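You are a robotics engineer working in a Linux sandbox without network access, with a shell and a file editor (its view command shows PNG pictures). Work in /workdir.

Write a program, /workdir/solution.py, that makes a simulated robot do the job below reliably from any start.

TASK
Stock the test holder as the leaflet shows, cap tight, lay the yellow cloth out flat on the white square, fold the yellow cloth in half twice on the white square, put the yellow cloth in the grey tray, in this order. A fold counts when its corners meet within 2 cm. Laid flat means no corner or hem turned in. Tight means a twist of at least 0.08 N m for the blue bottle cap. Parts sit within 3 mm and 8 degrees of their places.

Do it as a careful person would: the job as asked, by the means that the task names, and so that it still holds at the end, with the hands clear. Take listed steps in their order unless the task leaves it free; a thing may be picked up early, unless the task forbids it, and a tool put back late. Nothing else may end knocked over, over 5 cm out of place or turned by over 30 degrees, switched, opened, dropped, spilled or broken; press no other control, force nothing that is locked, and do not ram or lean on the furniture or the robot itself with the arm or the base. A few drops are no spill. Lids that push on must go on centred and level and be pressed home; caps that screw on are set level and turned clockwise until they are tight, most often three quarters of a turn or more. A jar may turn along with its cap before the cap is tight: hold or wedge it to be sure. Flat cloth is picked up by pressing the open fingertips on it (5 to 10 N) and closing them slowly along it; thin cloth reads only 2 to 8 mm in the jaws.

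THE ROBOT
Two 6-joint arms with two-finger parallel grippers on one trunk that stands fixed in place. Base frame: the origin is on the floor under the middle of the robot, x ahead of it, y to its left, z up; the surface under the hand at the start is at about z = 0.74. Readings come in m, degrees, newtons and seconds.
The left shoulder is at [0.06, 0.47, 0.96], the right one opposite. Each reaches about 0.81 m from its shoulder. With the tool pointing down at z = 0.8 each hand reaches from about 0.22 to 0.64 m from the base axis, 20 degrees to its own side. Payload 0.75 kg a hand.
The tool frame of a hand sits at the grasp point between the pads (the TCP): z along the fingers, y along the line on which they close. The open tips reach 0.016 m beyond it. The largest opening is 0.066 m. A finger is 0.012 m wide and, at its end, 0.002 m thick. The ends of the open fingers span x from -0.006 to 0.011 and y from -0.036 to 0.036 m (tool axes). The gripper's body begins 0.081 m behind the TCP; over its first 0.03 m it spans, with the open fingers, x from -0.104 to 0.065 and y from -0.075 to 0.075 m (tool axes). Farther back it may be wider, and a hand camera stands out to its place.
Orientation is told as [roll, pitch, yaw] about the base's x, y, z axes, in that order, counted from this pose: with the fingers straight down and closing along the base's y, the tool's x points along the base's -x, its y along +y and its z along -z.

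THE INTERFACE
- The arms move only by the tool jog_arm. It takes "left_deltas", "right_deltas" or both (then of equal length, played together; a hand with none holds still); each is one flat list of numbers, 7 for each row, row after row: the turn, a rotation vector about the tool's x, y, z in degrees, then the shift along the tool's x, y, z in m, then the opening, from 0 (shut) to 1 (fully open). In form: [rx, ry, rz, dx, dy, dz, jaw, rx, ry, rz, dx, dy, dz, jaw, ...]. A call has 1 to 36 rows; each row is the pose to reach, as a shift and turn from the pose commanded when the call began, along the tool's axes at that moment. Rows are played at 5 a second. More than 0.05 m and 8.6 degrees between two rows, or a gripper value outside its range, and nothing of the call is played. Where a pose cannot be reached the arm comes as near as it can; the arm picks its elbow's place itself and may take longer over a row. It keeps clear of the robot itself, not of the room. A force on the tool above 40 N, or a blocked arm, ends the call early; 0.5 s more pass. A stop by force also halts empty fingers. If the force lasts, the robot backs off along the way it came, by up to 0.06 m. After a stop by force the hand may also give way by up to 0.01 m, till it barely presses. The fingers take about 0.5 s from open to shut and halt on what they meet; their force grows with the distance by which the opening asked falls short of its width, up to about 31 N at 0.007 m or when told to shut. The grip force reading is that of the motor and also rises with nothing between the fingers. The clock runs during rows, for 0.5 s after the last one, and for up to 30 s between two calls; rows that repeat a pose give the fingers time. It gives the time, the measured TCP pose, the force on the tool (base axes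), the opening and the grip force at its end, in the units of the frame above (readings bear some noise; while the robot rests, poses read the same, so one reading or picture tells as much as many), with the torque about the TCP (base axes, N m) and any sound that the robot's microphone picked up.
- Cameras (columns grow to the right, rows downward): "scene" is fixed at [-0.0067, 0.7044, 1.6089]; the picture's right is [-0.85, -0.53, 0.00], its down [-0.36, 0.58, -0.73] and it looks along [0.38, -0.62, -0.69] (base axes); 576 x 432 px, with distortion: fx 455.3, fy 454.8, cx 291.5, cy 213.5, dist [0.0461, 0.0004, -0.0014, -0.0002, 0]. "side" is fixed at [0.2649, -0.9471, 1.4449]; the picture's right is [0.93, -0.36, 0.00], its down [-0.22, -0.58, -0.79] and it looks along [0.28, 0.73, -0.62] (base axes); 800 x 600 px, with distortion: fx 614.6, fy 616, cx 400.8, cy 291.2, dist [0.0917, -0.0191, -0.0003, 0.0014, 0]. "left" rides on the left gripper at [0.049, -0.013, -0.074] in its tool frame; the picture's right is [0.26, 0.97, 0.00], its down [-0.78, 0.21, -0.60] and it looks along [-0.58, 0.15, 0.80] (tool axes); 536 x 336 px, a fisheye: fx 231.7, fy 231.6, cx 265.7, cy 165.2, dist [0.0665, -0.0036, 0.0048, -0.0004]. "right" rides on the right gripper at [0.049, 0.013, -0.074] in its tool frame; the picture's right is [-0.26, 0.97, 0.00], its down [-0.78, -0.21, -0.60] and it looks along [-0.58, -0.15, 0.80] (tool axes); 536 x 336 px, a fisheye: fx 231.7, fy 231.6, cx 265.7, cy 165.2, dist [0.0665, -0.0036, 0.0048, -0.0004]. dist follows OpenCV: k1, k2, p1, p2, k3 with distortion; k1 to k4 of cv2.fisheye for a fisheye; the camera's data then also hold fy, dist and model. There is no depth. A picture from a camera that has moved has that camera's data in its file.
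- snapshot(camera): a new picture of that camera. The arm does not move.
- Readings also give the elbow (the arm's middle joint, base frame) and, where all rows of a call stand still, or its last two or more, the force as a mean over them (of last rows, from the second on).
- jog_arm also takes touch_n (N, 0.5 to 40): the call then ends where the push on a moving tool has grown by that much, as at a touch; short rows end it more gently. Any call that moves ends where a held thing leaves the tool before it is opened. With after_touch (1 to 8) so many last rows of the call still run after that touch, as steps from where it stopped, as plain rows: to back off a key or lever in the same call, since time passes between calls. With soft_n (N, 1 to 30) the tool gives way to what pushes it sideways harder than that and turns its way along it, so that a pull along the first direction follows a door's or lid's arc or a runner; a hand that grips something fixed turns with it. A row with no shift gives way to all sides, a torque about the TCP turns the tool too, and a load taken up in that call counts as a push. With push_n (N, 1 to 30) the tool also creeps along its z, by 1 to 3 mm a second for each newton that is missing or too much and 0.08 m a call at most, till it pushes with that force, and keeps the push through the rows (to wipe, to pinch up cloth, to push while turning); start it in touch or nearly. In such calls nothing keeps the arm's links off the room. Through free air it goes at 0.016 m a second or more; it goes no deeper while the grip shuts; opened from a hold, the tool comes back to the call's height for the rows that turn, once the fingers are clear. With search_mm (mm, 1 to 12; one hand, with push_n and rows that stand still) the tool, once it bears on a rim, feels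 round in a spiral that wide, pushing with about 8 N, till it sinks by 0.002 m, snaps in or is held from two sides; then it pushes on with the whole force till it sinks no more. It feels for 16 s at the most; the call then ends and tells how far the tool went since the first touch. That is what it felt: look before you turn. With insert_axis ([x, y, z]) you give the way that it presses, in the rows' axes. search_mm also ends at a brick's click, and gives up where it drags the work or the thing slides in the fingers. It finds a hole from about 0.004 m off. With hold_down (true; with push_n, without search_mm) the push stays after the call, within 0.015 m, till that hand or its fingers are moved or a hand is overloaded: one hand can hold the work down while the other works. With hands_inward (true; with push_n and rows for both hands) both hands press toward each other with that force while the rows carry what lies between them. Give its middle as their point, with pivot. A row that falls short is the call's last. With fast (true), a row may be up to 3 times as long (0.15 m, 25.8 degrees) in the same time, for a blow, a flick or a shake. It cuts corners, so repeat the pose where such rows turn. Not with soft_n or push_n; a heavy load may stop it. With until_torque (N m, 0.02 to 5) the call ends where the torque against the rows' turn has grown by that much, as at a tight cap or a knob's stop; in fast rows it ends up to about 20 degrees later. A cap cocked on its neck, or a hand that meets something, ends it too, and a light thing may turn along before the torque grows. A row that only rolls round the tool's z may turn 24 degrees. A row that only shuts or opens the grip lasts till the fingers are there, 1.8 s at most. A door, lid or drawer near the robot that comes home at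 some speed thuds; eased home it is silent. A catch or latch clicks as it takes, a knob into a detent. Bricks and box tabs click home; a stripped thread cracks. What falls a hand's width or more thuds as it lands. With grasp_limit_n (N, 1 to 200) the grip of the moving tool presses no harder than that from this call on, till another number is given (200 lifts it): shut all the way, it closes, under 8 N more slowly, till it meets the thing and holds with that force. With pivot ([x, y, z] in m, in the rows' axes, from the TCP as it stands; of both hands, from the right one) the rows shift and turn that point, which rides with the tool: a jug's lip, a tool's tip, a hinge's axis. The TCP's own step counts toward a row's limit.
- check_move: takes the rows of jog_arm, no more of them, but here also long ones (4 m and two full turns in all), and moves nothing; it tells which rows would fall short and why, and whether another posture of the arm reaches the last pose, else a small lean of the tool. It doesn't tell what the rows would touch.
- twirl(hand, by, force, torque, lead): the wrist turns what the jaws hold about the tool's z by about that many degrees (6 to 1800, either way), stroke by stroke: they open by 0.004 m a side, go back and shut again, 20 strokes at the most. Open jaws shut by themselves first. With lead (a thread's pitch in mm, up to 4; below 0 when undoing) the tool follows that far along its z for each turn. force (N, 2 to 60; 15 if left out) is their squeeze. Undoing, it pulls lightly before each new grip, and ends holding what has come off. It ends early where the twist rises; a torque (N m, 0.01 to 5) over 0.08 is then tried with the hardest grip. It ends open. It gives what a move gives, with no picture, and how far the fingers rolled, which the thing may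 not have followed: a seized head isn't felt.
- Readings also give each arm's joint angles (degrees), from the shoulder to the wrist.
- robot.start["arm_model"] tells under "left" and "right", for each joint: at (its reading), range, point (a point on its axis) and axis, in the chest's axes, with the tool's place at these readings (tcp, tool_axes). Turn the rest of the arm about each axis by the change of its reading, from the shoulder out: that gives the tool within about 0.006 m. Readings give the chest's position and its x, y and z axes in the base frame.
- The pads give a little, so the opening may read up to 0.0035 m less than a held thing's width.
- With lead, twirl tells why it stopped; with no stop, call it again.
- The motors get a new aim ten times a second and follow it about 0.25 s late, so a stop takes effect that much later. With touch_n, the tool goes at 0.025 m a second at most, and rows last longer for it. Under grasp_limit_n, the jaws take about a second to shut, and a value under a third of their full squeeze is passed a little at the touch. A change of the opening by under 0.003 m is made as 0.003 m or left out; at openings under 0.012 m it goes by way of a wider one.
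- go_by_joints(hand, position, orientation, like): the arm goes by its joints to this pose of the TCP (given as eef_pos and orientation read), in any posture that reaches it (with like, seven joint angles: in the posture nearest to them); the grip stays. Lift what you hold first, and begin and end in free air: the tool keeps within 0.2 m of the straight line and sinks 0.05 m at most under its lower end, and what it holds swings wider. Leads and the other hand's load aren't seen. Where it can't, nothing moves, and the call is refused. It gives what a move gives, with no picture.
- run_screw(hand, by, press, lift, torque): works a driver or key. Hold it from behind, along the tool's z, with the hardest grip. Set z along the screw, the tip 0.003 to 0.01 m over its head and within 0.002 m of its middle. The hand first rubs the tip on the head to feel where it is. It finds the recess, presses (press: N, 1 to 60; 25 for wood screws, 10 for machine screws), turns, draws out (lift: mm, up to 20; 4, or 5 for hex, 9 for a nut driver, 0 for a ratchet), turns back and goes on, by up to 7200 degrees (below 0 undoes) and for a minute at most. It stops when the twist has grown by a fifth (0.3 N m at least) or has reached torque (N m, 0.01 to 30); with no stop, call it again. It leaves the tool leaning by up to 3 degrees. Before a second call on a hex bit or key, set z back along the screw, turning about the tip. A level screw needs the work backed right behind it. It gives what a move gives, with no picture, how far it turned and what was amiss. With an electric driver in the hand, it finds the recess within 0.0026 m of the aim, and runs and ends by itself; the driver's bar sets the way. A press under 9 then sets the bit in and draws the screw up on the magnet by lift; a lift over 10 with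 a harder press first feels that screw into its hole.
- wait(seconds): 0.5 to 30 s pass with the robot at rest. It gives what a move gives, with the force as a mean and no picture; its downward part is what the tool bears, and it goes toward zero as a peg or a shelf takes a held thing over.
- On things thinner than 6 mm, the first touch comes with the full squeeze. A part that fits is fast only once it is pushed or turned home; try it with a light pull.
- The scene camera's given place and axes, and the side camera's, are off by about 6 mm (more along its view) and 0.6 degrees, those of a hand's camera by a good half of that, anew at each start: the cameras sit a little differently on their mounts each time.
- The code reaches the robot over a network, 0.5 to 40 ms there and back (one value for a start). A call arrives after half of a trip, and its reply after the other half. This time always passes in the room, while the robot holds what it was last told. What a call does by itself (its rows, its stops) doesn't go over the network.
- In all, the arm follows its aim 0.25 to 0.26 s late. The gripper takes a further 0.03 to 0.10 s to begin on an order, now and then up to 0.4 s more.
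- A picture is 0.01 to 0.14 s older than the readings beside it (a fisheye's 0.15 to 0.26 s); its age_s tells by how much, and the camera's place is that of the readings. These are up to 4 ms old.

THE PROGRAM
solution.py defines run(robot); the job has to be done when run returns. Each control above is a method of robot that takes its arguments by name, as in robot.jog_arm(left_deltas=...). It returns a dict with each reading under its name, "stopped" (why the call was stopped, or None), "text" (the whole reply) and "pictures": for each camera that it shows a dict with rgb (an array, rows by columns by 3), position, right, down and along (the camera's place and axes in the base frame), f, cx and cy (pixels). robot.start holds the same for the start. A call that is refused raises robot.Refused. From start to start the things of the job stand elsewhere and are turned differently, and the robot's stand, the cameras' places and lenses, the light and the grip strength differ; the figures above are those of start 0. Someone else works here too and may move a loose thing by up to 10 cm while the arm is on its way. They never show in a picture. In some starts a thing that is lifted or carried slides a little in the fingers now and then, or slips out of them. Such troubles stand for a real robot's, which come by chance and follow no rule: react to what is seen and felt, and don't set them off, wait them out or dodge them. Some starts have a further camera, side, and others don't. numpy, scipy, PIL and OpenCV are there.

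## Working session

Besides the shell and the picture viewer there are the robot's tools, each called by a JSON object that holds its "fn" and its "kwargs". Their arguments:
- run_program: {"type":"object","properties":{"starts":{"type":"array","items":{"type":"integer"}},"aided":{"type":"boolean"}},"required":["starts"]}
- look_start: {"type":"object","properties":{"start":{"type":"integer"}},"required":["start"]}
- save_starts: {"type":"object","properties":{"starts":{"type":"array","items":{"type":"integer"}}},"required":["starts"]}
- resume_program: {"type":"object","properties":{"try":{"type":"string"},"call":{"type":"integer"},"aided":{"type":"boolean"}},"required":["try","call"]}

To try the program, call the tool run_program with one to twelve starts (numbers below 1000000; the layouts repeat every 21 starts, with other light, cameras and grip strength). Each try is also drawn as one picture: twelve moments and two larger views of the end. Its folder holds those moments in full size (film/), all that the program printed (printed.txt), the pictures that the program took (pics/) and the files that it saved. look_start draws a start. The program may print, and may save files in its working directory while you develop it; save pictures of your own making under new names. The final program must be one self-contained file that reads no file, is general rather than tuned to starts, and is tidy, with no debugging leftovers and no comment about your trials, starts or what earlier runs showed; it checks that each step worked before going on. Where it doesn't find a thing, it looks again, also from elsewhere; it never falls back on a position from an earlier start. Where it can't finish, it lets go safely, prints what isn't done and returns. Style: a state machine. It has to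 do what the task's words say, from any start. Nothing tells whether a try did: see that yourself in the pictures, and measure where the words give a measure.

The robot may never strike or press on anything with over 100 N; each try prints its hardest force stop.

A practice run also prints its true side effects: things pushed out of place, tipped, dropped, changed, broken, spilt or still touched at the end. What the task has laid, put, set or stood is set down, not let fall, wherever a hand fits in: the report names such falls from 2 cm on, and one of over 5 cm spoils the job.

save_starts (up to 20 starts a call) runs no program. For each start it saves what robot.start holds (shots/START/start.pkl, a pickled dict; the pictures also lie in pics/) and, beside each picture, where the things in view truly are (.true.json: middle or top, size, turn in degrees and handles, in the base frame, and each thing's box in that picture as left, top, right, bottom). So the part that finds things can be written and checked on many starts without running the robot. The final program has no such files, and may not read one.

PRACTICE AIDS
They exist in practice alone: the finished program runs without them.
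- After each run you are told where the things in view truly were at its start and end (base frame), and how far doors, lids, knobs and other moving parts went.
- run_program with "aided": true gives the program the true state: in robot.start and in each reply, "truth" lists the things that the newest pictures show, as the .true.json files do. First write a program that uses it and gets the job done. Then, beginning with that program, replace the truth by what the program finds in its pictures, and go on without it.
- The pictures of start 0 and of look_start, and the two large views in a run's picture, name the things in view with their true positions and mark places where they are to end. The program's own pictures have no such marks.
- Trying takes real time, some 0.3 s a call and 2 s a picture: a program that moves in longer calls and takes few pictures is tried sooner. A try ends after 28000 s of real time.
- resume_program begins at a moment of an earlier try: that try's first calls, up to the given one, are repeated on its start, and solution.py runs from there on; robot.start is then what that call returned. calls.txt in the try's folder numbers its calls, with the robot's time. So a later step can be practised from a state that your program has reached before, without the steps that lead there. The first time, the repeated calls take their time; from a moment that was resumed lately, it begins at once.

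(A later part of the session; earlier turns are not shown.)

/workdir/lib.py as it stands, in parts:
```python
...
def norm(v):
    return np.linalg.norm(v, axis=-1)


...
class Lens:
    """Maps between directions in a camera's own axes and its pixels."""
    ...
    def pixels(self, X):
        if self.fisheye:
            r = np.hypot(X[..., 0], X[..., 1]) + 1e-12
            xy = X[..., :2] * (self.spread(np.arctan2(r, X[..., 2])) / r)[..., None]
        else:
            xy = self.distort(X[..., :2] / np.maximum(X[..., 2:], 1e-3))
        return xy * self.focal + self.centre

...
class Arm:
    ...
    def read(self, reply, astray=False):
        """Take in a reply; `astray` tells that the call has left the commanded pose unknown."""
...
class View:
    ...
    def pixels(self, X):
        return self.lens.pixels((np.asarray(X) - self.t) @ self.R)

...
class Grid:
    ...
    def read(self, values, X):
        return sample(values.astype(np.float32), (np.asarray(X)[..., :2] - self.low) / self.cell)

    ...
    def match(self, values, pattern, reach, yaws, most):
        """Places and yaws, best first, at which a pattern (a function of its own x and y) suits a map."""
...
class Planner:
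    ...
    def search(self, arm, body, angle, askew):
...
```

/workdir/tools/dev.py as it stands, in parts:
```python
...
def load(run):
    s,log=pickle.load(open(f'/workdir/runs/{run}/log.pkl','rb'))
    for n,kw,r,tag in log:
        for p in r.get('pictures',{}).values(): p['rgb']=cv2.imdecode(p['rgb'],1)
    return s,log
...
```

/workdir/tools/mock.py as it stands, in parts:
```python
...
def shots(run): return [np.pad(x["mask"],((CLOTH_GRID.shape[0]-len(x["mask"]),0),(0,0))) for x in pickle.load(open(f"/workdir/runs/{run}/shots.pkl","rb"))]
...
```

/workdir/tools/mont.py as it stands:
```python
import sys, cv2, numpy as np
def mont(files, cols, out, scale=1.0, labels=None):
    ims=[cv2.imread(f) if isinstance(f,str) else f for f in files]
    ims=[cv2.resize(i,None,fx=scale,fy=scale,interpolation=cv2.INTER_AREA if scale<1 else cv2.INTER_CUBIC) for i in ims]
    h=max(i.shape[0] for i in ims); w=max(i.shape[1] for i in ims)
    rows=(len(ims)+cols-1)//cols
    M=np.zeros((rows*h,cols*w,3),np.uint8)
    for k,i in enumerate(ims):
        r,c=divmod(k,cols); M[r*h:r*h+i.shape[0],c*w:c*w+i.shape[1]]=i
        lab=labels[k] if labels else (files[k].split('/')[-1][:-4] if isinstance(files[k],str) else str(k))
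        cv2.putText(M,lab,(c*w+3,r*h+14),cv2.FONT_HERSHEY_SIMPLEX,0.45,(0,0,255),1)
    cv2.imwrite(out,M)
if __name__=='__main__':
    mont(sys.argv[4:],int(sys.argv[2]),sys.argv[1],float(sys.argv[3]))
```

```bash
cd /workdir && for s in 10 15 18; do echo "=== $s"; grep -v -E "^ +(sits|twist|gripped|pick|home) " runs/045_start$s/out.txt | cut -c1-200 | head -70; done
```

```text
=== 10
59 58.5 SURVEY bench 0.7411 sq [440, 190] aim [440, 184] tray [369, -344] seated 0 bottle[614,-249,778] cell[547,7,765] cap[506,-36,748] cell[480,22,765] loupe[554,-186,756] cell[480,-264,766] brush[6
59 58.5 bottle right [614, -249, 778] direct lean [15, 15] askew 0
      hold 0.56 [ 0.141  0.298 -0.311] 0.3
      enter [-0.182 -0.206 -4.905] [1.2 0.5 2.3]
79 100.9 cap right [506, -36, 748] [470, -200, 748] lean [15, 15] askew 0
      hold 0.75 [-0.163  0.161  0.899] 0.5
93 128.3 cap right [470, -200, 748] direct lean [0, 0] askew 0
      hold 0.63 [-1.809  0.217  0.657] 0.2
      enter [ 0.28  -0.229 -4.561] [ 1.8 -0.5  5.9]
142 184.5 loupe right [554, -186, 756] direct lean [0, 0] askew 0
      hold 0.39 [-1.283  0.393 -0.819] 0.1
      enter [-0.158 -0.495 -4.973] [1.7 0.6 2.5]
164 211.6 brush right [637, -98, 746] direct lean [45, 45] askew 0
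      hold 0.45 [-0.354 -0.026 -0.661] 0.5
      enter [-0.657 -0.415 -6.018] [0.4 0.8 3.3]
186 244.9 cell right [480, -264, 766] direct lean [0, 0] askew 0
      hold 0.31 [-0.795 -0.051  1.023] 0.3
      enter [-0.109  0.001 -5.212] [0.7 0.3 2.4]
check part: the cell is not seen in its place
FAULT 206 []
266 328.5 SURVEY bench 0.7411 sq [440, 190] aim [440, 184] tray [369, -344] seated 4 cell[547,7,765] cell[480,22,764]
266 328.5 cell right [547, 7, 765] direct lean [30, 30] askew 0
      hold 0.43 [-1.354 -0.094  1.445] 0.9
      enter [ 2.541  0.547 16.847] [ 2.5 -2.5 23.5]
      searched [ 2.999 -3.061 15.011] [-0.74 -0.29 10.27]
      hold 0.32 [-1.194  0.171 -0.637] 1.8
      slid? 0.42 [-9.595  0.196  9.761] 6.3
      enter [ 1.347  0.259 14.445] [-4.2 -1.  23.1]
      searched [ 0.572  0.098 14.253] [-0.52  0.24 10.45]
      hold 0.3 [-1.65   0.12  -0.873] 1.5
      slid? 0.51 [-10.055   0.145   9.049] 6.8
      enter [ 0.616 -0.347  0.796] [-6.8 -0.7 10.5]
      searched [  1.59  -10.533  -1.098] [0.59 0.1  9.96]
seat: the cell does not go into its socket
FAULT 303 []
      hold 0.29 [1.26  0.153 1.192] 0.8
      slid? 0.33 [-3.12   0.106  7.625] 0.9
392 520.6 SURVEY bench 0.7411 sq [440, 190] aim [440, 184] tray [369, -345] seated 4 cell[545,7,764] cell[480,22,765]
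392 520.6 cell right [545, 7, 764] direct lean [30, 30] askew 0
      hold 0.48 [-0.001 -0.313  2.834] 0.8
      enter [ 3.611 -0.038 17.959] [-3.2 -1.9 25.3]
      searched [ 1.921 -1.075 17.057] [ 0.04 -0.66 10.28]
      hold 0.15 [0.815 0.289 0.703] 0.1
      slid? 0.44 [ 4.255 -0.194  1.492] 5.1
      enter [ 5.391  0.515 13.867] [ 0.9 -0.9 23.1]
      searched [ 5.673 -0.271 13.408] [ 0.2  -0.49 10.17]
      hold 0.27 [ 3.764 -0.261  1.138] 2.1
      slid? 0.43 [ 4.787 -0.033  1.902] 7.2
      enter [ 3.356  0.205 11.723] [-0.8 -1.4 21.7]
      searched [ 5.195  0.163 11.604] [-0.67 -0.6  10.09]
seat: the cell does not go into its socket
FAULT 432 []
497 683.8 SURVEY bench 0.7411 sq [440, 190] aim [440, 184] tray [368, -345] seated 4 cell[480,22,765] cell[472,-401,749]90
497 683.8 cell right [480, 22, 765] direct lean [15, 15] askew 0
      hold 0.33 [ 0.393 -0.084 -0.201] 1.6
      enter [12.269 -4.287 15.533] [ 4.1 -3.  22.4]
      searched [12.462 -4.657 13.427] [ 2.7  -1.49 10.19]
      hold 0.08 [ 1.399 -0.023  0.511] 0.3
      slid? 0.38 [ 8.535 -0.833  4.103] 15.2
      enter [5.972 0.397 9.027] [-3.  -1.  20.1]
      searched [ 4.545 -0.45   9.019] [-3.12  0.56 10.17]
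      hold 0.15 [ 2.657 -0.358 -0.418] 0.7
      slid? 0.26 [ 8.987  0.147 -1.559] 14.6
      enter [6.527 0.753 7.867] [-5.4 -1.  19.1]
      searched [6.322 0.343 8.319] [-1.85  1.12 10.03]
seat: the cell does not go into its socket
FAULT 537 []
601 857.9 SURVEY bench 0.7411 sq [440, 190] aim [440, 184] tray [369, -344] seated 4 cell[471,-401,748]90 cell[243,536,772]105 cell[529,-391,774]80
601 857.9 cell right [529, -391, 774] [470, -200, 766] lean [25, 55] askew 0
      hold 0.72 [0.83  0.672 1.027] 0.6
=== 15
59 58.6 SURVEY bench 0.741 sq [433, 289] aim [413, 267] tray [367, -238] seated 0 bottle[622,-288,779] cell[583,-75,765] cell[487,51,764] cell[647,-62,765] cap[568,6,748] loupe[649,-171,757] brush[662
59 58.6 bottle right [622, -288, 779] direct lean [15, 15] askew 0
      hold 0.55 [-0.46   0.635 -0.071] 0.7
      enter [-0.592  0.189 -4.545] [3.  3.1 2.3]
79 98.0 cap right [568, 6, 748] [530, -110, 748] lean [45, 45] askew 0
      hold 0.51 [-0.76   0.39  -0.214] 0.2
93 128.7 cap right [530, -110, 748] direct lean [0, 0] askew 0
      hold 0.71 [-0.161  0.414  1.159] 0.3
      enter [ 0.26   0.689 -4.323] [-0.3 -0.1  1. ]
143 186.1 loupe right [649, -171, 757] direct lean [30, 30] askew 0
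      hold 0.18 [ 0.694 -0.031 -0.496] 0.0
      slid? 0.35 [-2.979 -0.188  2.826] 6.6
      enter [ 0.229 -0.691 -6.119] [2.5 1.1 2.8]
166 216.5 brush left [662, 159, 745] [350, 130, 746] lean [36, 35] askew 0
      hold 0.53 [0.173 0.839 1.691] 0.7
180 247.3 brush right [350, 130, 746] direct lean [35, 55] askew 0
      hold 0.52 [0.157 0.49  2.61 ] 0.7
      enter [ 1.014 -0.049 -2.755] [-4.5 -7.6  5. ]
      searched [  2.856   0.684 -28.759] [-3.73 -3.13  9.99]
204 302.6 cell right [583, -75, 765] direct lean [30, 30] askew 0
      hold 0.16 [ 1.155 -0.24   1.803] 2.1
      slid? 0.22 [ 9.62  -0.462  2.858] 14.2
      enter [ 0.402 -0.207 -6.254] [ 1.7 -0.2  1.4]
225 335.7 cell right [647, -62, 765] direct lean [45, 45] askew 0
      hold 0.5 [-1.596  0.093  0.656] 0.8
      enter [ 9.588  1.622 16.278] [-8.5 -6.1 21.8]
      searched [16.822 -3.593 11.897] [-1.65 -2.82 10.21]
      hold 0.44 [0.03  0.258 0.645] 0.4
      slid? 0.49 [ 1.915 -0.221 16.841] 16.4
      enter [10.329  2.852 15.115] [-5.9 -3.4 19.7]
      searched [15.998 -2.992  6.873] [-0.98 -2.71 10.08]
      hold 0.47 [-0.378 -0.013 -0.503] 0.8
      slid? 0.47 [-0.378 -0.013 -0.503] 0.8
      enter [10.467  3.059 17.261] [-7.8 -5.9 22.1]
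      searched [13.51   7.275 -1.107] [-2.39 -2.74  9.85]
seat: the cell does not go into its socket
FAULT 267 []
      hold 0.51 [0.37  0.198 0.253] 0.7
337 506.7 SURVEY bench 0.741 sq [433, 289] aim [413, 267] tray [367, -237] seated 4 cell[646,-62,766] cell[487,51,765]
337 506.7 cell right [646, -62, 766] direct lean [45, 45] askew 0
      hold 0.7 [-0.765  0.466  0.285] 0.2
      enter [ 8.952  1.312 26.714] [-7.5 -5.5 26.1]
      searched [11.202 -1.46  25.247] [ 0.51 -1.59 10.71]
      hold 0.36 [ 0.848  0.13  -1.59 ] 0.3
      slid? 0.7 [-10.308   0.106   3.483] 16.4
      enter [ 9.601 -3.149 17.173] [ 2.5 -2.6 22.6]
      searched [ 8.313 -4.785 16.396] [ 2.98 -2.06 10.31]
      hold 0.09 [-0.271 -0.556  0.244] 0.4
      slid? 0.16 [ 3.807 -0.399  6.718] 0.2
      enter [ 8.577 -2.935 10.582] [ 2.6 -3.1 17.9]
      searched [ 8.136 -3.963 10.018] [ 3.34 -1.82 10.16]
seat: the cell does not go into its socket
FAULT 379 []
443 680.5 SURVEY bench 0.741 sq [433, 289] aim [413, 267] tray [367, -238] seated 4 cell[487,51,765] cell[544,-268,757]81
443 680.5 cell right [487, 51, 765] direct lean [30, 30] askew 0
      hold 0.17 [ 0.42  -0.124  2.946] 2.4
      slid? 0.18 [ 1.356 -0.09   4.136] 4.2
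      enter [ 8.89   0.051 17.372] [ 2.8 -2.1 22.8]
      searched [ 7.483 -1.47  15.341] [ 2.02 -1.07 10.3 ]
      hold 0.16 [0.09  0.012 0.552] 0.2
      slid? 0.35 [ 8.211 -0.343  2.517] 13.9
      enter [ 6.449  2.252 14.036] [-2.6 -1.8 21.9]
      searched [ 6.156  1.581 13.314] [ 1.55 -0.23 10.27]
      hold 0.39 [ 2.132 -0.352  0.685] 1.9
      slid? 0.39 [ 2.132 -0.352  0.685] 1.9
      enter [ 3.933  2.2   12.792] [-1.2 -0.9 22. ]
      searched [ 3.474  1.333 12.758] [ 0.6  -0.44 10.24]
seat: the cell does not go into its socket
FAULT 483 []
547 858.5 SURVEY bench 0.741 sq [433, 289] aim [413, 267] tray [367, -238] seated 4 cell[544,-270,755]88 cell[466,-267,749]90
=== 18
59 58.6 SURVEY bench 0.7388 sq [435, 92] aim [435, 86] tray [352, -410] seated 0 cell[577,-154,763] cell[664,-244,762] bottle[424,-108,775] cap[551,-273,746] cell[595,-191,763] loupe[599,-332,754] bru
59 58.6 bottle right [424, -108, 775] direct lean [0, 0] askew 0
      hold 0.77 [0.118 0.115 0.604] 0.4
      enter [ 0.45  -0.495 -6.236] [-0.2  0.2  1.9]
79 93.5 cap right [551, -273, 746] direct lean [0, 0] askew 0
      hold 0.67 [-0.872 -0.016  0.135] 0.3
      enter [ 0.302 -0.778 -4.034] [ 1.2 -0.7  2.7]
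148 172.0 loupe right [599, -332, 754] direct lean [0, 0] askew 0
      hold 0.53 [-0.492  0.589 -1.711] 1.4
      enter [ 1.362 -0.354  0.934] [-3.1 -0.1 10.4]
      searched [-0.026  0.31  -9.391] [-2.7   0.85  8.87]
the brush is out of reach
229 267.9 SURVEY bench 0.7388 sq [435, 92] aim [435, 86] tray [352, -411] seated 3 cell[578,-154,763] cell[595,-191,763] cell[664,-245,763] brush[669,-166,743]90
the brush is out of reach
      took 0.046 [('l', 0.0075)]
311 398.9 SURVEY bench 0.7388 sq [435, 92] aim [435, 86] tray [352, -411] seated 3 cell[578,-154,763] cell[664,-244,762] cell[595,-191,763] brush[668,-165,744]90
the brush is out of reach
370 479.2 SURVEY bench 0.7388 sq [435, 92] aim [435, 86] tray [352, -411] seated 3 cell[578,-154,763] cell[664,-245,763] cell[595,-191,763] brush[668,-166,743]90
the brush is out of reach
      took 0.046 [('l', 0.0017)]
452 599.0 SURVEY bench 0.7388 sq [435, 92] aim [435, 86] tray [352, -411] seated 3 cell[578,-154,763] cell[664,-245,762] cell[595,-191,763] brush[668,-166,744]90
the brush is out of reach
512 683.2 SURVEY bench 0.7388 sq [435, 92] aim [435, 86] tray [352, -411] seated 3 cell[664,-244,762] cell[577,-154,763] cell[595,-191,763] brush[668,-165,743]90
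STOPPED
KeyboardInterrupt
END 512 683.2
```

```bash
cd /workdir && cat > tools/clog.py <<'E'
import sys,re
for run in sys.argv[1:]:
    print('===',run); L=open(f'/workdir/runs/{run}/out.txt').read().split('\n')
    k=[i for i,l in enumerate(L) if 'CLOTH' in l]
    if not k: continue
    out=''
    for l in L[k[0]:]:
        l=re.sub(r'\s+',' ',l.replace(', ',',')).strip()
        if 'CLOTH' in l: out+='\n'+re.sub(r' tray \d+','',re.sub(r'^(\d+) [\d.]+ CLOTH',r'\1',l))
        elif l.startswith('true'):
            m=re.match(r'true open ([\d.]+) top (\d+) d3 (\S+) dxy (\S+) z (\S+)',l)
            if m: out+=f' |T {m[1]} top{m[2]}'+(f' d{m[3]}' if float(m[1])<0.56 and eval(m[3])[0]<60 else '')
        elif re.match(r'(Lay|Tow|Fold|Flip|Stow)',l): out+=' > '+l.split()[0]+' '+l.split()[1]+(' near' if 'way [-1' in l else ' far' if re.search(r'way \[ ?1',l) else '')
        elif l.startswith('took'): out+=' t'+','.join(str(round(float(x)*1e3,1)) for x in re.findall(r"',([\d.]+)\)",l))
        elif l.startswith('stretch'): out+=' s'+l.split()[2]
        elif l.startswith(('lead stopped','down','tray','FAULT')): out+=' '+l[:4]+'!' if l.startswith(('lead','FAULT')) else ''
        elif l.startswith('shut'): out+=' shut'+l.split()[-2]
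        elif l.startswith('sits'): pass
        elif l: out+=' ['+l[:70]+']'
    print(out.strip())
E
python3 tools/clog.py 045_start0 045_start1 045_start11 045_start13 045_start16 045_start20
```

```text
=== 045_start0
271 None 0.28 [479,-285] 3 [138,157,96] [118,138,71] gaps [10,15,55,62] sq 418 |T 0.3 top58 > Tow 0.7 t3.2
295 None 0.33 [409,-60] 21 [81,112,119] [187,177,192] gaps [69,36,47,8] sq 244 |T 0.34 top32 > Lay 1.7 far t4.3,2.2 s0.167
325 None 0.44 [477,-2] -10 [145,153,186] [162,171,206] gaps [30,14,6,59] sq 151 |T 0.44 top34 > Lay 1.3 near t1.9,1.9 s0.178
359 None 0.88 [459,16] 1 [210,218,236] [223,249,249] gaps [30,8,14,6] sq 156 |T 0.87 top30 > Lay 1.5 far t1.9,1.9 s0.23
387 None 0.96 [453,24] 1 [249,240,247] [251,247,245] gaps [11,3,19,2] sq 152 |T 0.95 top15 > Lay 0.6 near t1.6,2.2 s0.244
417 None 0.85 [478,36] 3 [195,203,232] [254,258,250] gaps [37,5,19,17] sq 142 |T 0.82 top27 > Lay 1.5 far t2.2,1.9 s0.223
445 None 0.93 [443,-4] -4 [247,226,231] [252,250,246] gaps [4,35,6,13] sq 188 |T 0.9 top17 > Lay 0.5 near t1.6,1.6 s0.246
477 None 0.87 [476,36] 2 [197,217,230] [210,255,244] gaps [46,4,22,9] sq 137 |T 0.84 top28 > Lay 1.5 far t1.9,2.4 s0.225
511 None 0.86 [479,24] 5 [240,217,196] [254,250,231] gaps [12,7,59,12] sq 162 |T 0.81 top29 > Lay 0.6 near t1.9,1.9 s0.241
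546 None 0.85 [472,39] 2 [191,210,232] [260,257,247] gaps [43,3,22,14] sq 137 |T 0.83 top24 > Lay 1.3 far t1.9,2.2 s0.231
574 None 0.93 [443,-6] -2 [229,225,252] [254,253,255] gaps [4,10,20,20] sq 179 |T 0.88 top31 > Lay 0.7 near t2.2,2.2 s0.241
606 None 0.84 [475,42] 2 [201,199,228] [258,257,256] gaps [38,5,12,10] sq 139 |T 0.82 top22 > Lay 1.4 far t1.9,2.2 s0.22
636 None 0.93 [476,24] 2 [241,230,252] [255,249,242] gaps [14,5,16,15] sq 152 |T 0.9 top17 > Lay 0.4 near t1.9,2.2 s0.238
664 None 0.85 [473,42] 4 [194,205,233] [255,258,254] gaps [49,5,9,10] sq 143 |T 0.83 top21 > Lay 1.5 far t10.3,1.9 s0.229
692 None 0.94 [478,25] 0 [241,233,249] [251,251,249] gaps [3,14,8,12] sq 146 |T 0.9 top23 > Lay 0.6 near t1.9,2.2 s0.244
720 None 0.84 [477,39] 3 [195,209,230] [194,255,253] gaps [45,4,10,9] sq 137 |T 0.81 top26 [STOPPED] [KeyboardInterrupt] [END 720 1123.4]
=== 045_start1
573 None 0.26 [415,18] 39 [45,94,145] [168,164,98] gaps [33,11,22,76] sq 365 |T 0.28 top59 > Lay 2.2 near t2.7,2.5 s0.22
615 None 0.33 [367,69] 12 [53,107,52] [274,242,148] gaps [13,1,68,67] sq 377 |T 0.34 top38 > Lay 2.2 far t2.6,1.9 s0.189
646 None 0.36 [499,49] 16 [111,72,86] [246,246,202] gaps [14,3,46,53] sq 385 |T 0.37 top36 > Lay 1.3 near t1.9,1.9 s0.283
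682 None 0.48 [397,67] 8 [80,145,74] [309,252,112] gaps [20,3,116,97] sq 407 |T 0.48 top29 > Lay 5.3 far t2.4,2.0 s0.148
711 None 0.62 [402,25] -9 [225,261,213] [139,159,81] gaps [8,51,4,70] sq 367 |T 0.6 top32 > Lay 2.7 near t2.3,1.9 s0.264
751 None 0.62 [419,42] -23 [225,169,104] [140,235,251] gaps [143,5,24,5] sq 415 |T 0.61 top18 > Lay 0.7 far t2.2,2.2 s0.238
781 None 0.88 [415,49] -2 [225,223,221] [249,250,249] gaps [12,4,17,7] sq 365 |T 0.82 top24 > Lay 3.4 near t2.0,2.3 s0.242
814 None 0.86 [430,268] 0 [245,205,217] [237,247,251] gaps [3,41,4,13] sq 151 |T 0.82 top28 > Lay 2.1 near t2.2,1.9 s0.227
848 None 0.92 [435,28] -9 [248,218,240] [250,256,259] gaps [26,4,12,3] sq 403 |T 0.89 top22 > Lay 1.2 far t2.0,1.9 s0.228
875 None 0.94 [423,40] 1 [237,235,243] [253,251,238] gaps [7,10,6,26] sq 372 |T 0.89 top21 > Lay 3.3 near t2.3,2.1 s0.234
902 None 0.94 [434,246] -3 [256,231,217] [193,257,254] gaps [47,4,14,2] sq 177 |T 0.9 top23 > Lay 1.4 near t2.2,1.8 s0.227
934 None 0.95 [431,23] -8 [256,221,225] [256,258,256] gaps [41,9,14,4] sq 409 |T 0.9 top20 > Lay 1.2 far t2.2,2.1 s0.224
961 None 0.93 [418,38] 0 [239,229,240] [254,255,249] gaps [22,12,23,6] sq 375 |T 0.88 top21 > Lay 0.4 near t2.0,1.9 s0.232
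988 None 1.0 [445,34] -4 [260,238,252] [258,258,257] gaps [16,6,5,2] sq 388 |T 0.95 top18 > Lay 0.4 far t2.4,2.2 s0.244
1018 None 0.91 [414,44] -3 [231,222,223] [259,255,250] gaps [16,14,7,3] sq 375 |T 0.84 top23 > Lay 3.2 near t1.9,2.0 s0.242
1050 None 1.02 [422,255] 0 [255,253,253] [259,253,251] gaps [17,11,22,4] sq 161 |T 0.96 top16 [STOPPED] [KeyboardInterrupt] [END 1050 1564.5]
=== 045_start11
273 None 0.25 [426,-138] 3 [150,139,123] [140,108,108] gaps [9,27,24,35] sq 398 |T 0.27 top54 > Tow 0.7 t2.9
297 None 0.47 [443,27] 24 [121,132,119] [205,219,221] gaps [72,4,43,7] sq 307 |T 0.46 top42 > Lay 1.1 near t2.4,1.9 s0.225
330 None 0.9 [460,58] 5 [252,215,212] [247,254,256] gaps [15,41,11,3] sq 277 |T 0.87 top28 > Lay 0.9 far t1.9,1.7 s0.241
358 None 0.88 [410,39] 0 [223,219,225] [258,256,246] gaps [7,18,4,7] sq 284 |T 0.82 top33 > Lay 1.8 near t2.0,1.9 s0.243
390 None 0.96 [452,199] 2 [257,223,249] [256,260,257] gaps [10,18,5,5] sq 138 |T 0.93 top28 > Lay 5.3 far t1.9,1.9 s0.188
419 None 0.91 [412,33] 0 [228,221,255] [257,243,235] gaps [2,9,43,12] sq 280 |T 0.87 top26 > Lay 2.2 near t2.0,1.9 s0.24
452 0 1.03 [442,189] 2 [256,256,262] [261,249,253] gaps [2,4,6,12] sq 140 |T 0.99 top15 > Fold 1.3 near t1.9,2.0
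478 1 0.54 [387,182] 0 [129,131,131] [263,261,261] gaps [4,5,6,5] sq 141 |T 0.51 top9 d[3,4,254,255,258,259] > Flip 0.2 shut0.0037
502 2 0.27 [387,118] -1 [135,129,129] [133,131,134] gaps [4,8,5,5] sq 142 |T 0.27 top17 d[4,7,7,10,13,16] > Stow 1.4 shut0.0073
537 2 0.26 [378,-333] -10 [137,133,128] [127,128,132] gaps [10,8,10,9] sq 603 |T 0.26 top23 d[4,8,11,11,11,15] [stow: the holder,the square or the tray is not to be seen] FAUL! [Traceback (most recent call last):] [File "solution.py",line 2744,in run] [job.run()] [~~~~~~~^^] [File "solution.py",line 2471,in run] [note(state=state)] [~~~~^^^^^^^^^^^^^] [File "solution.py",line 2708,in note] [D.states.append((len(rb.log)+D.base,round(rb.t,1),rb.tag,snapshot_job(] [~~~~~~~~~~~~^^^] [File "solution.py",line 2690,in snapshot_job] [return dict(x=W.estimate.x,cov=W.estimate.cov,bench=W.bench,clutter=W.] [^^^^^^^^] [AttributeError: 'NoneType' object has no attribute 'origin'] [END 631 965.6]
=== 045_start13
269 None 0.27 [335,-183] -45 [110,166,140] [79,105,130] gaps [43,32,5,29] sq 378 |T 0.28 top57 > Tow 1.8 t2.0
295 None 0.58 [419,13] -6 [87,165,119] [175,250,250] gaps [30,71,19,101] sq 235 |T 0.58 top34 > Lay 0.9 far t2.0,2.0 s0.232
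331 None 0.75 [444,23] 20 [255,205,124] [253,243,139] gaps [8,9,129,5] sq 241 |T 0.72 top24 > Lay 1.0 near t2.0,2.0 s0.239
362 None 0.94 [449,102] 4 [253,235,207] [250,258,252] gaps [4,39,20,5] sq 142 |T 0.92 top24 > Lay 1.1 far t2.0,2.0 s0.239
393 None 0.91 [421,86] -4 [249,227,222] [255,252,238] gaps [11,36,3,4] sq 146 |T 0.86 top31 > Lay 0.9 near t1.6,2.0 s0.244
427 None 0.87 [469,87] 2 [237,209,215] [255,257,257] gaps [8,27,8,5] sq 140 |T 0.86 top28 > Lay 1.3 far t2.0,2.0 s0.238
461 None 0.94 [424,84] -5 [256,224,247] [254,254,243] gaps [9,25,3,4] sq 148 |T 0.9 top30 > Lay 0.7 near t1.6,2.0 s0.241
494 None 0.94 [442,88] 0 [253,231,211] [247,259,257] gaps [42,8,2,4] sq 137 |T 0.9 top22 > Lay 0.9 far t2.3,2.0 s0.245
525 None 0.92 [419,93] -5 [254,228,224] [254,254,244] gaps [12,34,5,4] sq 147 |T 0.87 top26 > Lay 0.8 near t2.0,2.0 s0.235
558 None 0.94 [436,84] -4 [253,236,208] [235,255,258] gaps [48,12,4,7] sq 150 |T 0.91 top22 > Lay 0.7 far t2.0,2.0 s0.239
592 None 0.95 [424,87] -4 [248,234,241] [258,253,250] gaps [12,25,4,5] sq 144 |T 0.9 top26 > Lay 0.7 near t1.6,1.6 s0.245
622 None 0.92 [464,104] 3 [256,226,212] [241,257,258] gaps [6,41,7,3] sq 146 |T 0.9 top31 > Lay 1.6 far t2.0,2.0 s0.229
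653 None 0.93 [416,73] 1 [233,225,247] [257,254,251] gaps [5,7,13,13] sq 145 |T 0.9 top27 > Lay 0.5 near t2.0,2.0 s0.242
687 0 1.05 [437,89] 2 [257,257,255] [260,257,253] gaps [5,3,9,6] sq 135 |T 1.0 top6 > Fold 0.6 near t2.0,2.0
709 1 0.51 [389,84] -1 [125,126,123] [259,259,262] gaps [7,9,4,4] sq 139 |T 0.51 top17 d[5,14,252,255,259,262] > Flip 0.3 shut0.0043
735 2 0.26 [388,19] -3 [132,126,125] [131,132,135] gaps [10,8,7,5] sq 143 |T 0.26 top47 d[7,12,17,21,28,29] [STOPPED] [KeyboardInterrupt] [END 735 1115.0]
=== 045_start16
296 None 0.37 [444,-134] -23 [222,178,93] [99,148,92] gaps [59,71,20,13] sq 397 |T 0.38 top58 > Tow 0.4 t3.0
320 None 0.54 [438,34] 29 [173,174,172] [196,176,214] gaps [66,5,48,18] sq 253 |T 0.53 top39 > Lay 2.0 near t1.9,2.2 s0.167
351 None 0.76 [464,58] -3 [176,228,234] [191,221,203] gaps [6,24,18,31] sq 190 |T 0.74 top29 > Lay 1.5 far t2.4,1.6 s0.198
384 None 0.88 [427,27] 4 [224,226,228] [246,249,245] gaps [18,8,7,17] sq 242 |T 0.84 top23 > Lay 0.3 near t1.9,2.2 s0.236
414 0 1.02 [442,46] 4 [260,251,252] [254,256,250] gaps [10,2,15,12] sq 228 |T 0.98 top12 > Lay 0.6 far t1.9,1.9 s0.232
445 None 0.95 [429,34] 0 [253,227,257] [257,251,243] gaps [4,20,14,11] sq 234 |T 0.9 top26 > Lay 1.1 near t1.9,1.9 s0.241
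475 None 1.0 [453,145] 3 [258,247,236] [253,259,256] gaps [7,22,6,3] sq 144 |T 0.96 top16 > Lay 2.6 far t1.9,1.9 s0.231
502 None 0.93 [424,127] -3 [243,231,229] [255,254,248] gaps [10,27,3,6] sq 146 |T 0.87 top20 > Lay 1.3 near t1.9,1.9 s0.246
535 0 1.04 [444,137] 1 [255,256,249] [259,258,255] gaps [7,7,8,5] sq 133 |T 1.0 top10 > Fold 0.6 near t2.4,1.6
557 1 0.53 [391,131] 1 [127,127,127] [261,263,263] gaps [10,3,5,10] sq 138 |T 0.52 top16 d[10,19,246,255,256,265] > Flip 0.2 shut0.0022
581 2 0.27 [392,69] 0 [131,129,128] [137,133,131] gaps [4,12,10,4] sq 138 |T 0.28 top24 d[16,22,28,32,33,42] > Stow 1.5 shut0.0076
610 None 0.34 [359,-338] 17 [129,128,92] [158,177,186] gaps [6,43,36,23] sq 596 |T 0.35 top34 d[20,20,82,83,103,103] > Tow 2.1 t4.6
635 None 0.25 [401,-8] 38 [104,108,79] [145,164,157] gaps [3,33,34,29] sq 248 |T 0.27 top43 d[9,14,48,54,55,61] > Tow 0.2 t2.2
665 None 0.26 [474,68] -40 [109,172,174] [127,100,73] gaps [12,12,69,24] sq 178 |T 0.28 top48 d[15,40,42,42,76,78] > Lay 5.2 near t2.2,2.4 s0.169
697 None 0.4 [371,38] -3 [105,119,93] [235,237,166] gaps [14,29,19,15] sq 226 |T 0.39 top44 d[43,46,140,174,181,218] > Lay 0.7 far t1.9,1.1 s0.257
730 None 0.82 [430,47] 1 [242,209,221] [238,239,248] gaps [13,9,35,9] sq 219 |T 0.79 top31 [STOPPED] [KeyboardInterrupt] [END 730 1139.5]
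=== 045_start20
248 None 0.26 [357,-190] 0 [110,141,107] [169,132,69] gaps [6,40,71,22] sq 359 |T 0.28 top56 > Tow 1.6 t2.2
278 None 0.29 [456,31] 42 [153,116,109] [142,127,101] gaps [6,3,82,23] sq 194 |T 0.32 top43 d[33,61,90,125,136,158] > Lay 2.8 near t2.6,1.6 s0.17
313 None 0.65 [429,45] -7 [203,215,197] [206,193,150] gaps [6,55,37,10] sq 181 |T 0.65 top26 > Lay 0.9 far t2.6,2.2 s0.156
343 None 0.69 [408,69] -2 [209,221,219] [229,188,179] gaps [7,20,58,18] sq 140 |T 0.65 top23 > Lay 0.6 near t2.2,1.6 s0.204
371 None 0.83 [437,39] -1 [227,227,249] [231,219,221] gaps [5,17,17,40] sq 175 |T 0.8 top32 > Lay 0.6 far t2.2,1.9 s0.22
402 None 0.88 [415,45] 3 [219,219,241] [253,251,239] gaps [21,7,11,20] sq 176 |T 0.82 top32 > Lay 0.6 near t1.9,1.9 s0.24
435 0 1.04 [436,91] 2 [253,259,257] [262,255,249] gaps [5,5,9,12] sq 136 |T 1.0 top12 > Fold 0.6 near t2.2,2.2
457 1 0.53 [388,88] 1 [127,131,132] [263,259,262] gaps [5,5,6,5] sq 136 |T 0.53 top14 d[5,9,250,254,255,259] > Flip 0.3 shut0.0029
485 2 0.28 [390,26] 0 [135,135,131] [133,133,134] gaps [4,8,6,6] sq 137 |T 0.28 top35 d[5,6,8,22,24,27] > Stow 1.4 shut0.0061
514 None 0.27 [363,-410] -6 [136,132,130] [135,122,142] gaps [11,12,19,2] sq 583 |T 0.26 top33 d[2,4,6,30,31,32] > Tow 1.3 t2.2
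541 None 0.45 [392,-70] -18 [108,131,131] [227,233,218] gaps [18,5,39,27] sq 293 |T 0.45 top31 d[17,33,235,236,242,243] > Lay 0.9 far t1.9,1.9 s0.215
575 None 0.55 [461,49] 2 [131,149,150] [251,247,235] gaps [23,13,7,23] sq 169 |T 0.52 top22 d[43,66,243,244,251,260] > Lay 0.6 near t1.6,2.2 s0.316
611 None 0.52 [414,22] -12 [89,153,83] [299,246,102] gaps [3,103,113,16] sq 256 |T 0.51 top23 > Lay 2.6 far t1.9,2.2 s0.2
642 None 0.92 [432,46] 2 [261,237,221] [249,244,236] gaps [11,2,52,4] sq 184 |T 0.87 top25 > Lay 0.8 near t2.2,1.9 s0.241
674 None 1.05 [444,94] 2 [263,261,257] [261,255,253] gaps [4,3,18,7] sq 143 |T 1.0 top13 > Lay 1.1 far t1.9,1.9 s0.239
704 None 0.97 [420,90] -2 [257,229,255] [261,249,239] gaps [7,21,6,4] sq 144 |T 0.94 top16 [STOPPED] [KeyboardInterrupt] [END 704 1118.2]
```

```bash
cd /workdir && cat tools/sh.py && python3 tools/sh.py 6 250 045_start0:3:15 045_start13:3:15
```

```text
"""montage of the top views saved by see(): sh.py cols size run..."""
import sys; sys.path.insert(0,'/workdir/tools')
from dev import *
def draw(s,size,half=0.2):
    c=s['centre']; k=size/2/half; g=CLOTH_GRID
    f=lambda X:np.stack([size/2-(np.asarray(X)[...,1]-c[1])*k,size/2-(np.asarray(X)[...,0]-c[0])*k],-1)
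    u,v=np.meshgrid(np.arange(size),np.arange(size)); X=np.stack([c[0]-(v-size/2)/k,c[1]-(u-size/2)/k],-1)
    im=np.ascontiguousarray(sample(s['im'],(X-g.low)/g.cell)[...,::-1])
    cv2.polylines(im,[(f(s['border'])*8).astype(np.int32)],True,(0,0,120),1,cv2.LINE_AA,3)
    if s['true']:
        for p,col in zip(s['true']['own_corners'],[(0,0,255),(255,0,0),(255,0,255),(255,255,255)]): dots(im,f(p),col,3)
    for spot,h in s['marks']:
        d=toward(h+90)[:2]*0.015; cv2.line(im,tuple(f(spot+d).astype(int).tolist()),tuple(f(spot-d).astype(int).tolist()),(0,0,0),2)
    return im
if __name__=='__main__':
    cols,size=int(sys.argv[1]),int(sys.argv[2]); ims=[];L=[]
    for run in sys.argv[3:]:
        run,_,sl=run.partition(':')
        S=pickle.load(open(f'/workdir/runs/{run}/shots.pkl','rb')); S=eval(f'S[{sl or ":"}]')
        for s in S: ims.append(draw(s,size)); L.append(f"{run[9:]} #{s['call']} {s['area']:.2f} {s['true']['lies_open'] if s['true'] else ''}")
        while len(ims)%cols and len(sys.argv)>4: ims.append(np.zeros((size,size,3),np.uint8)); L.append('')
    mont(ims,cols,'/workdir/view/a.png',labels=L)
```

View /workdir/view/a.png

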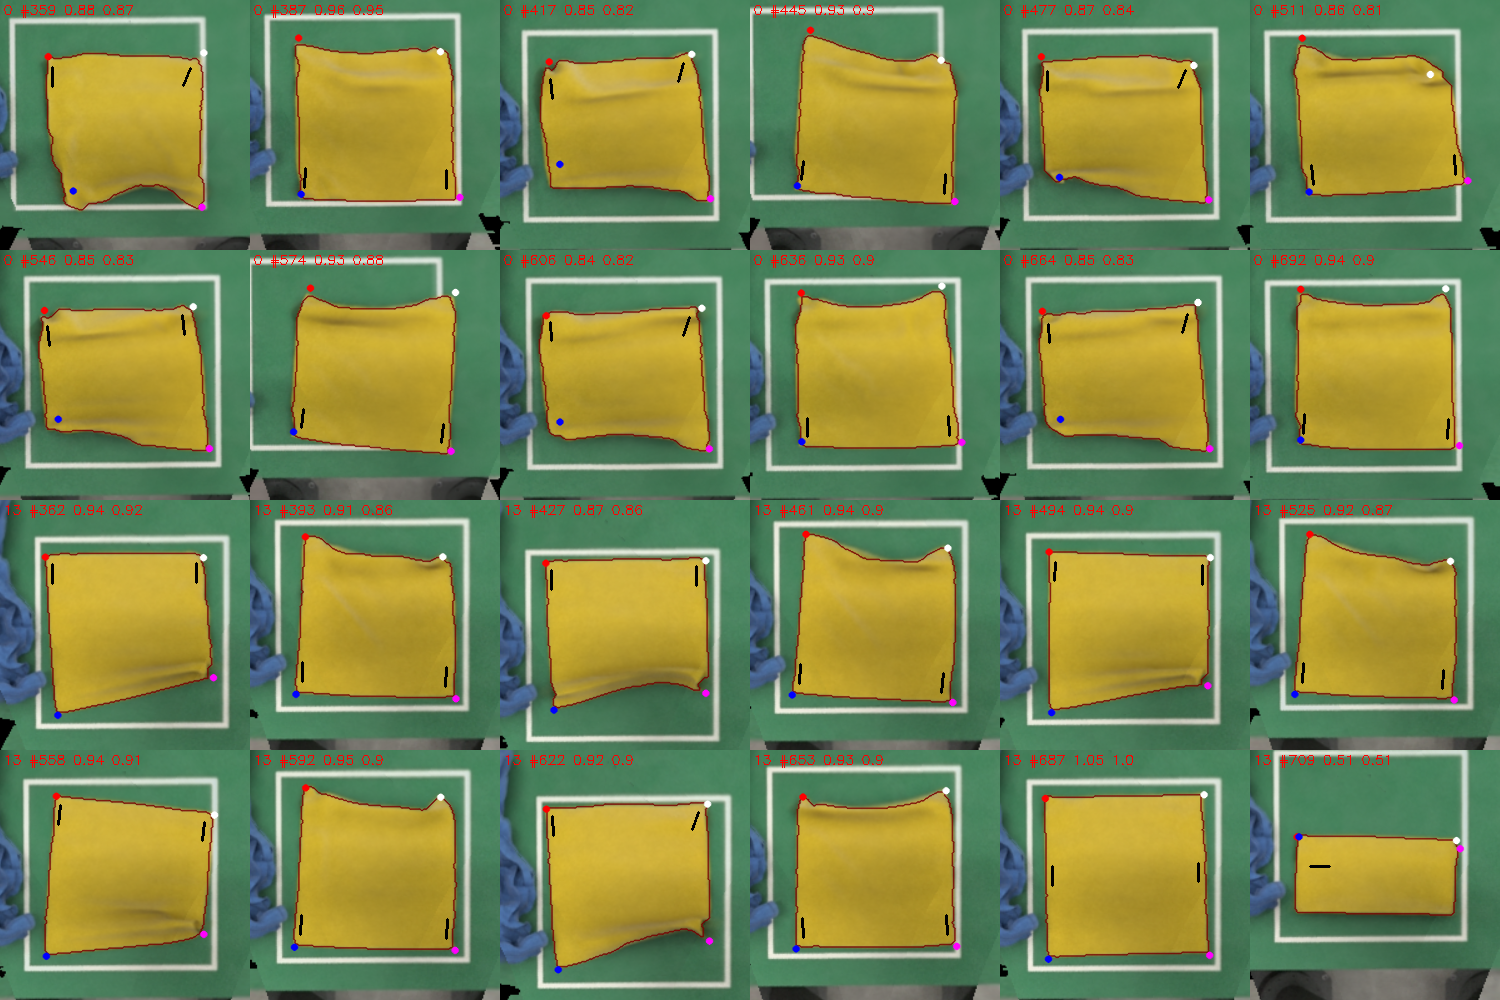

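```bash
cd /workdir; cat tools/ws.py; python3 - <<'E'
import pickle
S=pickle.load(open('/workdir/runs/045_start0/shots.pkl','rb')); print(S[5]['true'])
E
ls runs/045_start0 runs/045_start0/film | head -40
```

```text
"""montage of tagged snapshots: ws.py cols centre tag run..."""
import sys; sys.path.insert(0,'/workdir/tools')
from dev import *
ims=[];L=[]; cols=int(sys.argv[1]); half=float(sys.argv[2]); sl=sys.argv[3]
for run in sys.argv[4:]:
    s,log=pickle.load(open(f'/workdir/runs/{run}/log.pkl','rb')); mine=[]
    for k,(n,kw,r,tag) in enumerate(log):
        if n=='snapshot' and tag not in ('cloth','survey'):
            p=r['pictures'][kw['camera']]; im=cv2.imdecode(p['rgb'],1)[...,::-1]
            if kw['camera'] in HANDS: im=cv2.resize(im[:270,88:448],(320,240),interpolation=cv2.INTER_AREA)
            else:
                t=[t for t in r.get('truth') or [] if t['name']=='yellow cloth']; c=np.array(t[0]['centre']) if t else np.array([.43,.05,.78])
                X=(c-p['position'])@np.stack([p['right'],p['down'],p['along']],1); u,v=Lens(p).pixels(X); h=half/X[2]*p['f']; z=160/h
                im=cv2.warpAffine(im,np.array([[z,0,160-z*u],[0,z,120-z*v]]),(320,240),flags=cv2.INTER_CUBIC)
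            mine.append((np.ascontiguousarray(im),f'{run[9:]} {k+1} {tag}'))
    for im,l in eval(f'mine[{sl}]'): ims.append(im); L.append(l)
mont(ims,cols,'/workdir/view/b.png',labels=L)
{'name': 'yellow cloth', 'centre': [0.478, 0.035, 0.745], 'corners': [[0.385, 0.152, 0.749], [0.361, -0.1, 0.741], [0.591, -0.076, 0.755], [0.58, 0.158, 0.741]], 'top_z': 0.767, 'own_corners': [[0.58, 0.158, 0.741], [0.416, 0.141, 0.742], [0.361, -0.1, 0.741], [0.592, -0.07, 0.741]], 'lies_open': 0.82}
runs/045_start0:
calls.txt
film
film.png
log.pkl
out.txt
pics
printed.txt
shots.pkl
solution.py
states.pkl

runs/045_start0/film:
00_0s.png
01_36s.png
02_93s.png
03_139s.png
04_200s.png
05_281s.png
06_354s.png
07_500s.png
08_694s.png
09_857s.png
10_1004s.png
11_1123s.png
```

```bash
cd /workdir && cat > tools/cv.py <<'E'
"""cv.py cols run:call ... : the wrist views of the cloth look that ended at that call"""
import sys; sys.path.insert(0,'/workdir/tools')
from dev import *
ims=[];L=[]; cache={}
for a in sys.argv[2:]:
    run,call=a.split(':'); call=int(call)
    if run not in cache: cache[run]=pickle.load(open(f'/workdir/runs/{run}/log.pkl','rb'))[1]
    sn=[(k,kw,r) for k,(n,kw,r,tag) in enumerate(cache[run][:call]) if n=='snapshot'][-2:]
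    for k,kw,r in sn:
        p=r['pictures'][kw['camera']]; im=cv2.imdecode(p['rgb'],1)[...,::-1]
        t=[t for t in r.get('truth') or [] if t['name']=='yellow cloth']; c=np.array(t[0]['centre'])
        X=(c-p['position'])@np.stack([p['right'],p['down'],p['along']],1); u,v=Lens(p).pixels(X); h=0.2/norm(X)*p['f']; z=250/h
        im=cv2.warpAffine(im,np.array([[z,0,250-z*u],[0,z,170-z*v]]),(500,340),flags=cv2.INTER_CUBIC)
        ims.append(np.ascontiguousarray(im)); L.append(f"{run[9:]} {k+1} {kw['camera']}")
mont(ims,int(sys.argv[1]),'/workdir/view/b.png',labels=L)
E
python3 tools/cv.py 4 045_start0:387 045_start0:417 045_start13:393 045_start13:427
```

```text
(no output)
```

View /workdir/view/b.png

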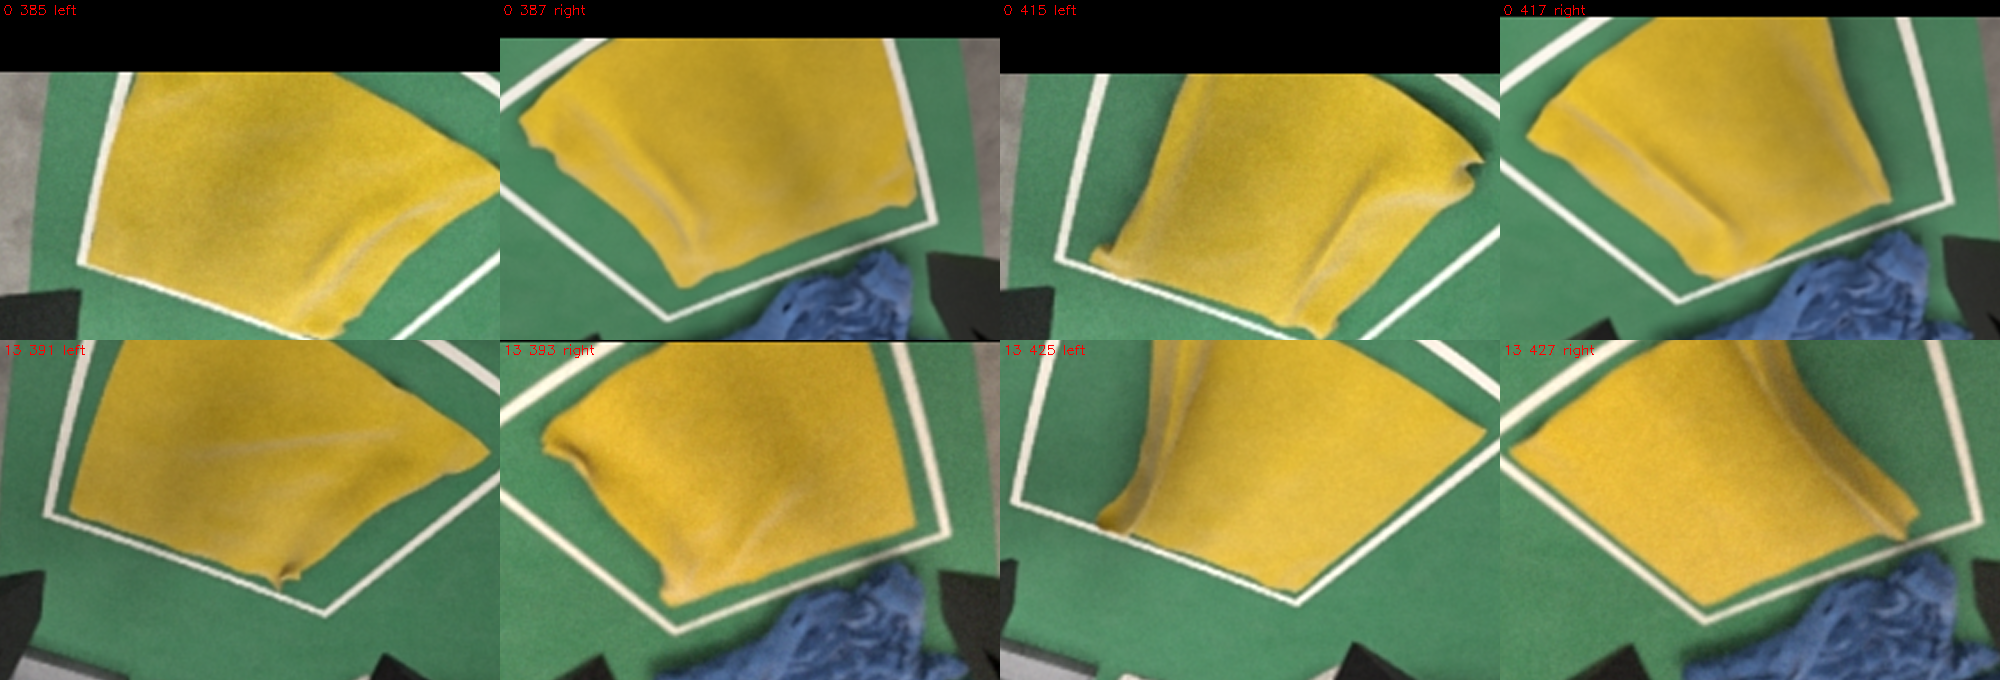

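```bash
cd /workdir && cat > /tmp/f1.py <<'E'
import pickle,numpy as np
np.set_printoptions(linewidth=200)
for run,calls in (('11',(478,502,537)),('13',(709,735)),('16',(557,581,610)),('20',(457,485,514))):
    S=pickle.load(open(f'/workdir/runs/045_start{run}/shots.pkl','rb'))
    for s in S:
        if s['call'] in calls:
            C=np.array(s['true']['own_corners']); print(run,s['call'],((C-[*C[:,:2].mean(0),.74])*1e3).round().astype(int).tolist(),round((s['true']['top_z']-.74)*1e3))
E
python3 /tmp/f1.py; sed -i "s/tag not in ('cloth','survey')/tag=='snap'/" tools/ws.py; python3 tools/ws.py 4 0.2 : 045_start11 045_start13 045_start16 045_start20 && cp view/b.png view/c.png; python3 tools/cv.py 4 045_start13:735 045_start20:485 045_start16:581 045_start20:514; python3 - <<'E'
import cv2,numpy as np
a=cv2.imread('/workdir/view/b.png'); b=cv2.imread('/workdir/view/c.png'); a=cv2.resize(a,(1600,544)); b=cv2.resize(b,(1600,600))
cv2.imwrite('/workdir/view/b.png',np.vstack([b,a]))
E
```

```text
11 478 [[0, 130, 1], [0, -128, 1], [-3, -129, 1], [2, 126, 1]] 9
11 502 [[-1, 6, 14], [2, -2, 1], [0, -2, 4], [0, 0, 11]] 17
11 537 [[-3, -7, 16], [1, 8, 14], [1, -2, 20], [1, 1, 23]] 23
13 709 [[6, 130, 5], [6, 127, 1], [-13, -131, 2], [0, -125, 1]] 17
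13 735 [[1, -9, 3], [-2, 19, 6], [-7, -9, 3], [8, 1, 1]] 47
16 557 [[-17, 132, 7], [-1, 124, 1], [9, -132, 2], [9, -123, 2]] 16
16 581 [[-13, -8, 9], [-7, 20, 23], [8, -13, 1], [12, 3, 1]] 24
16 610 [[26, -39, 5], [10, -45, 16], [-23, 51, 1], [-12, 34, 1]] 34
20 457 [[-4, 125, 8], [-1, 129, 1], [2, -130, 1], [3, -125, 1]] 14
20 485 [[-2, -4, 4], [-6, 10, 21], [3, -5, 1], [4, 0, 1]] 35
20 514 [[5, -4, 9], [-19, 6, 23], [7, 0, 5], [6, -1, 6]] 33
```

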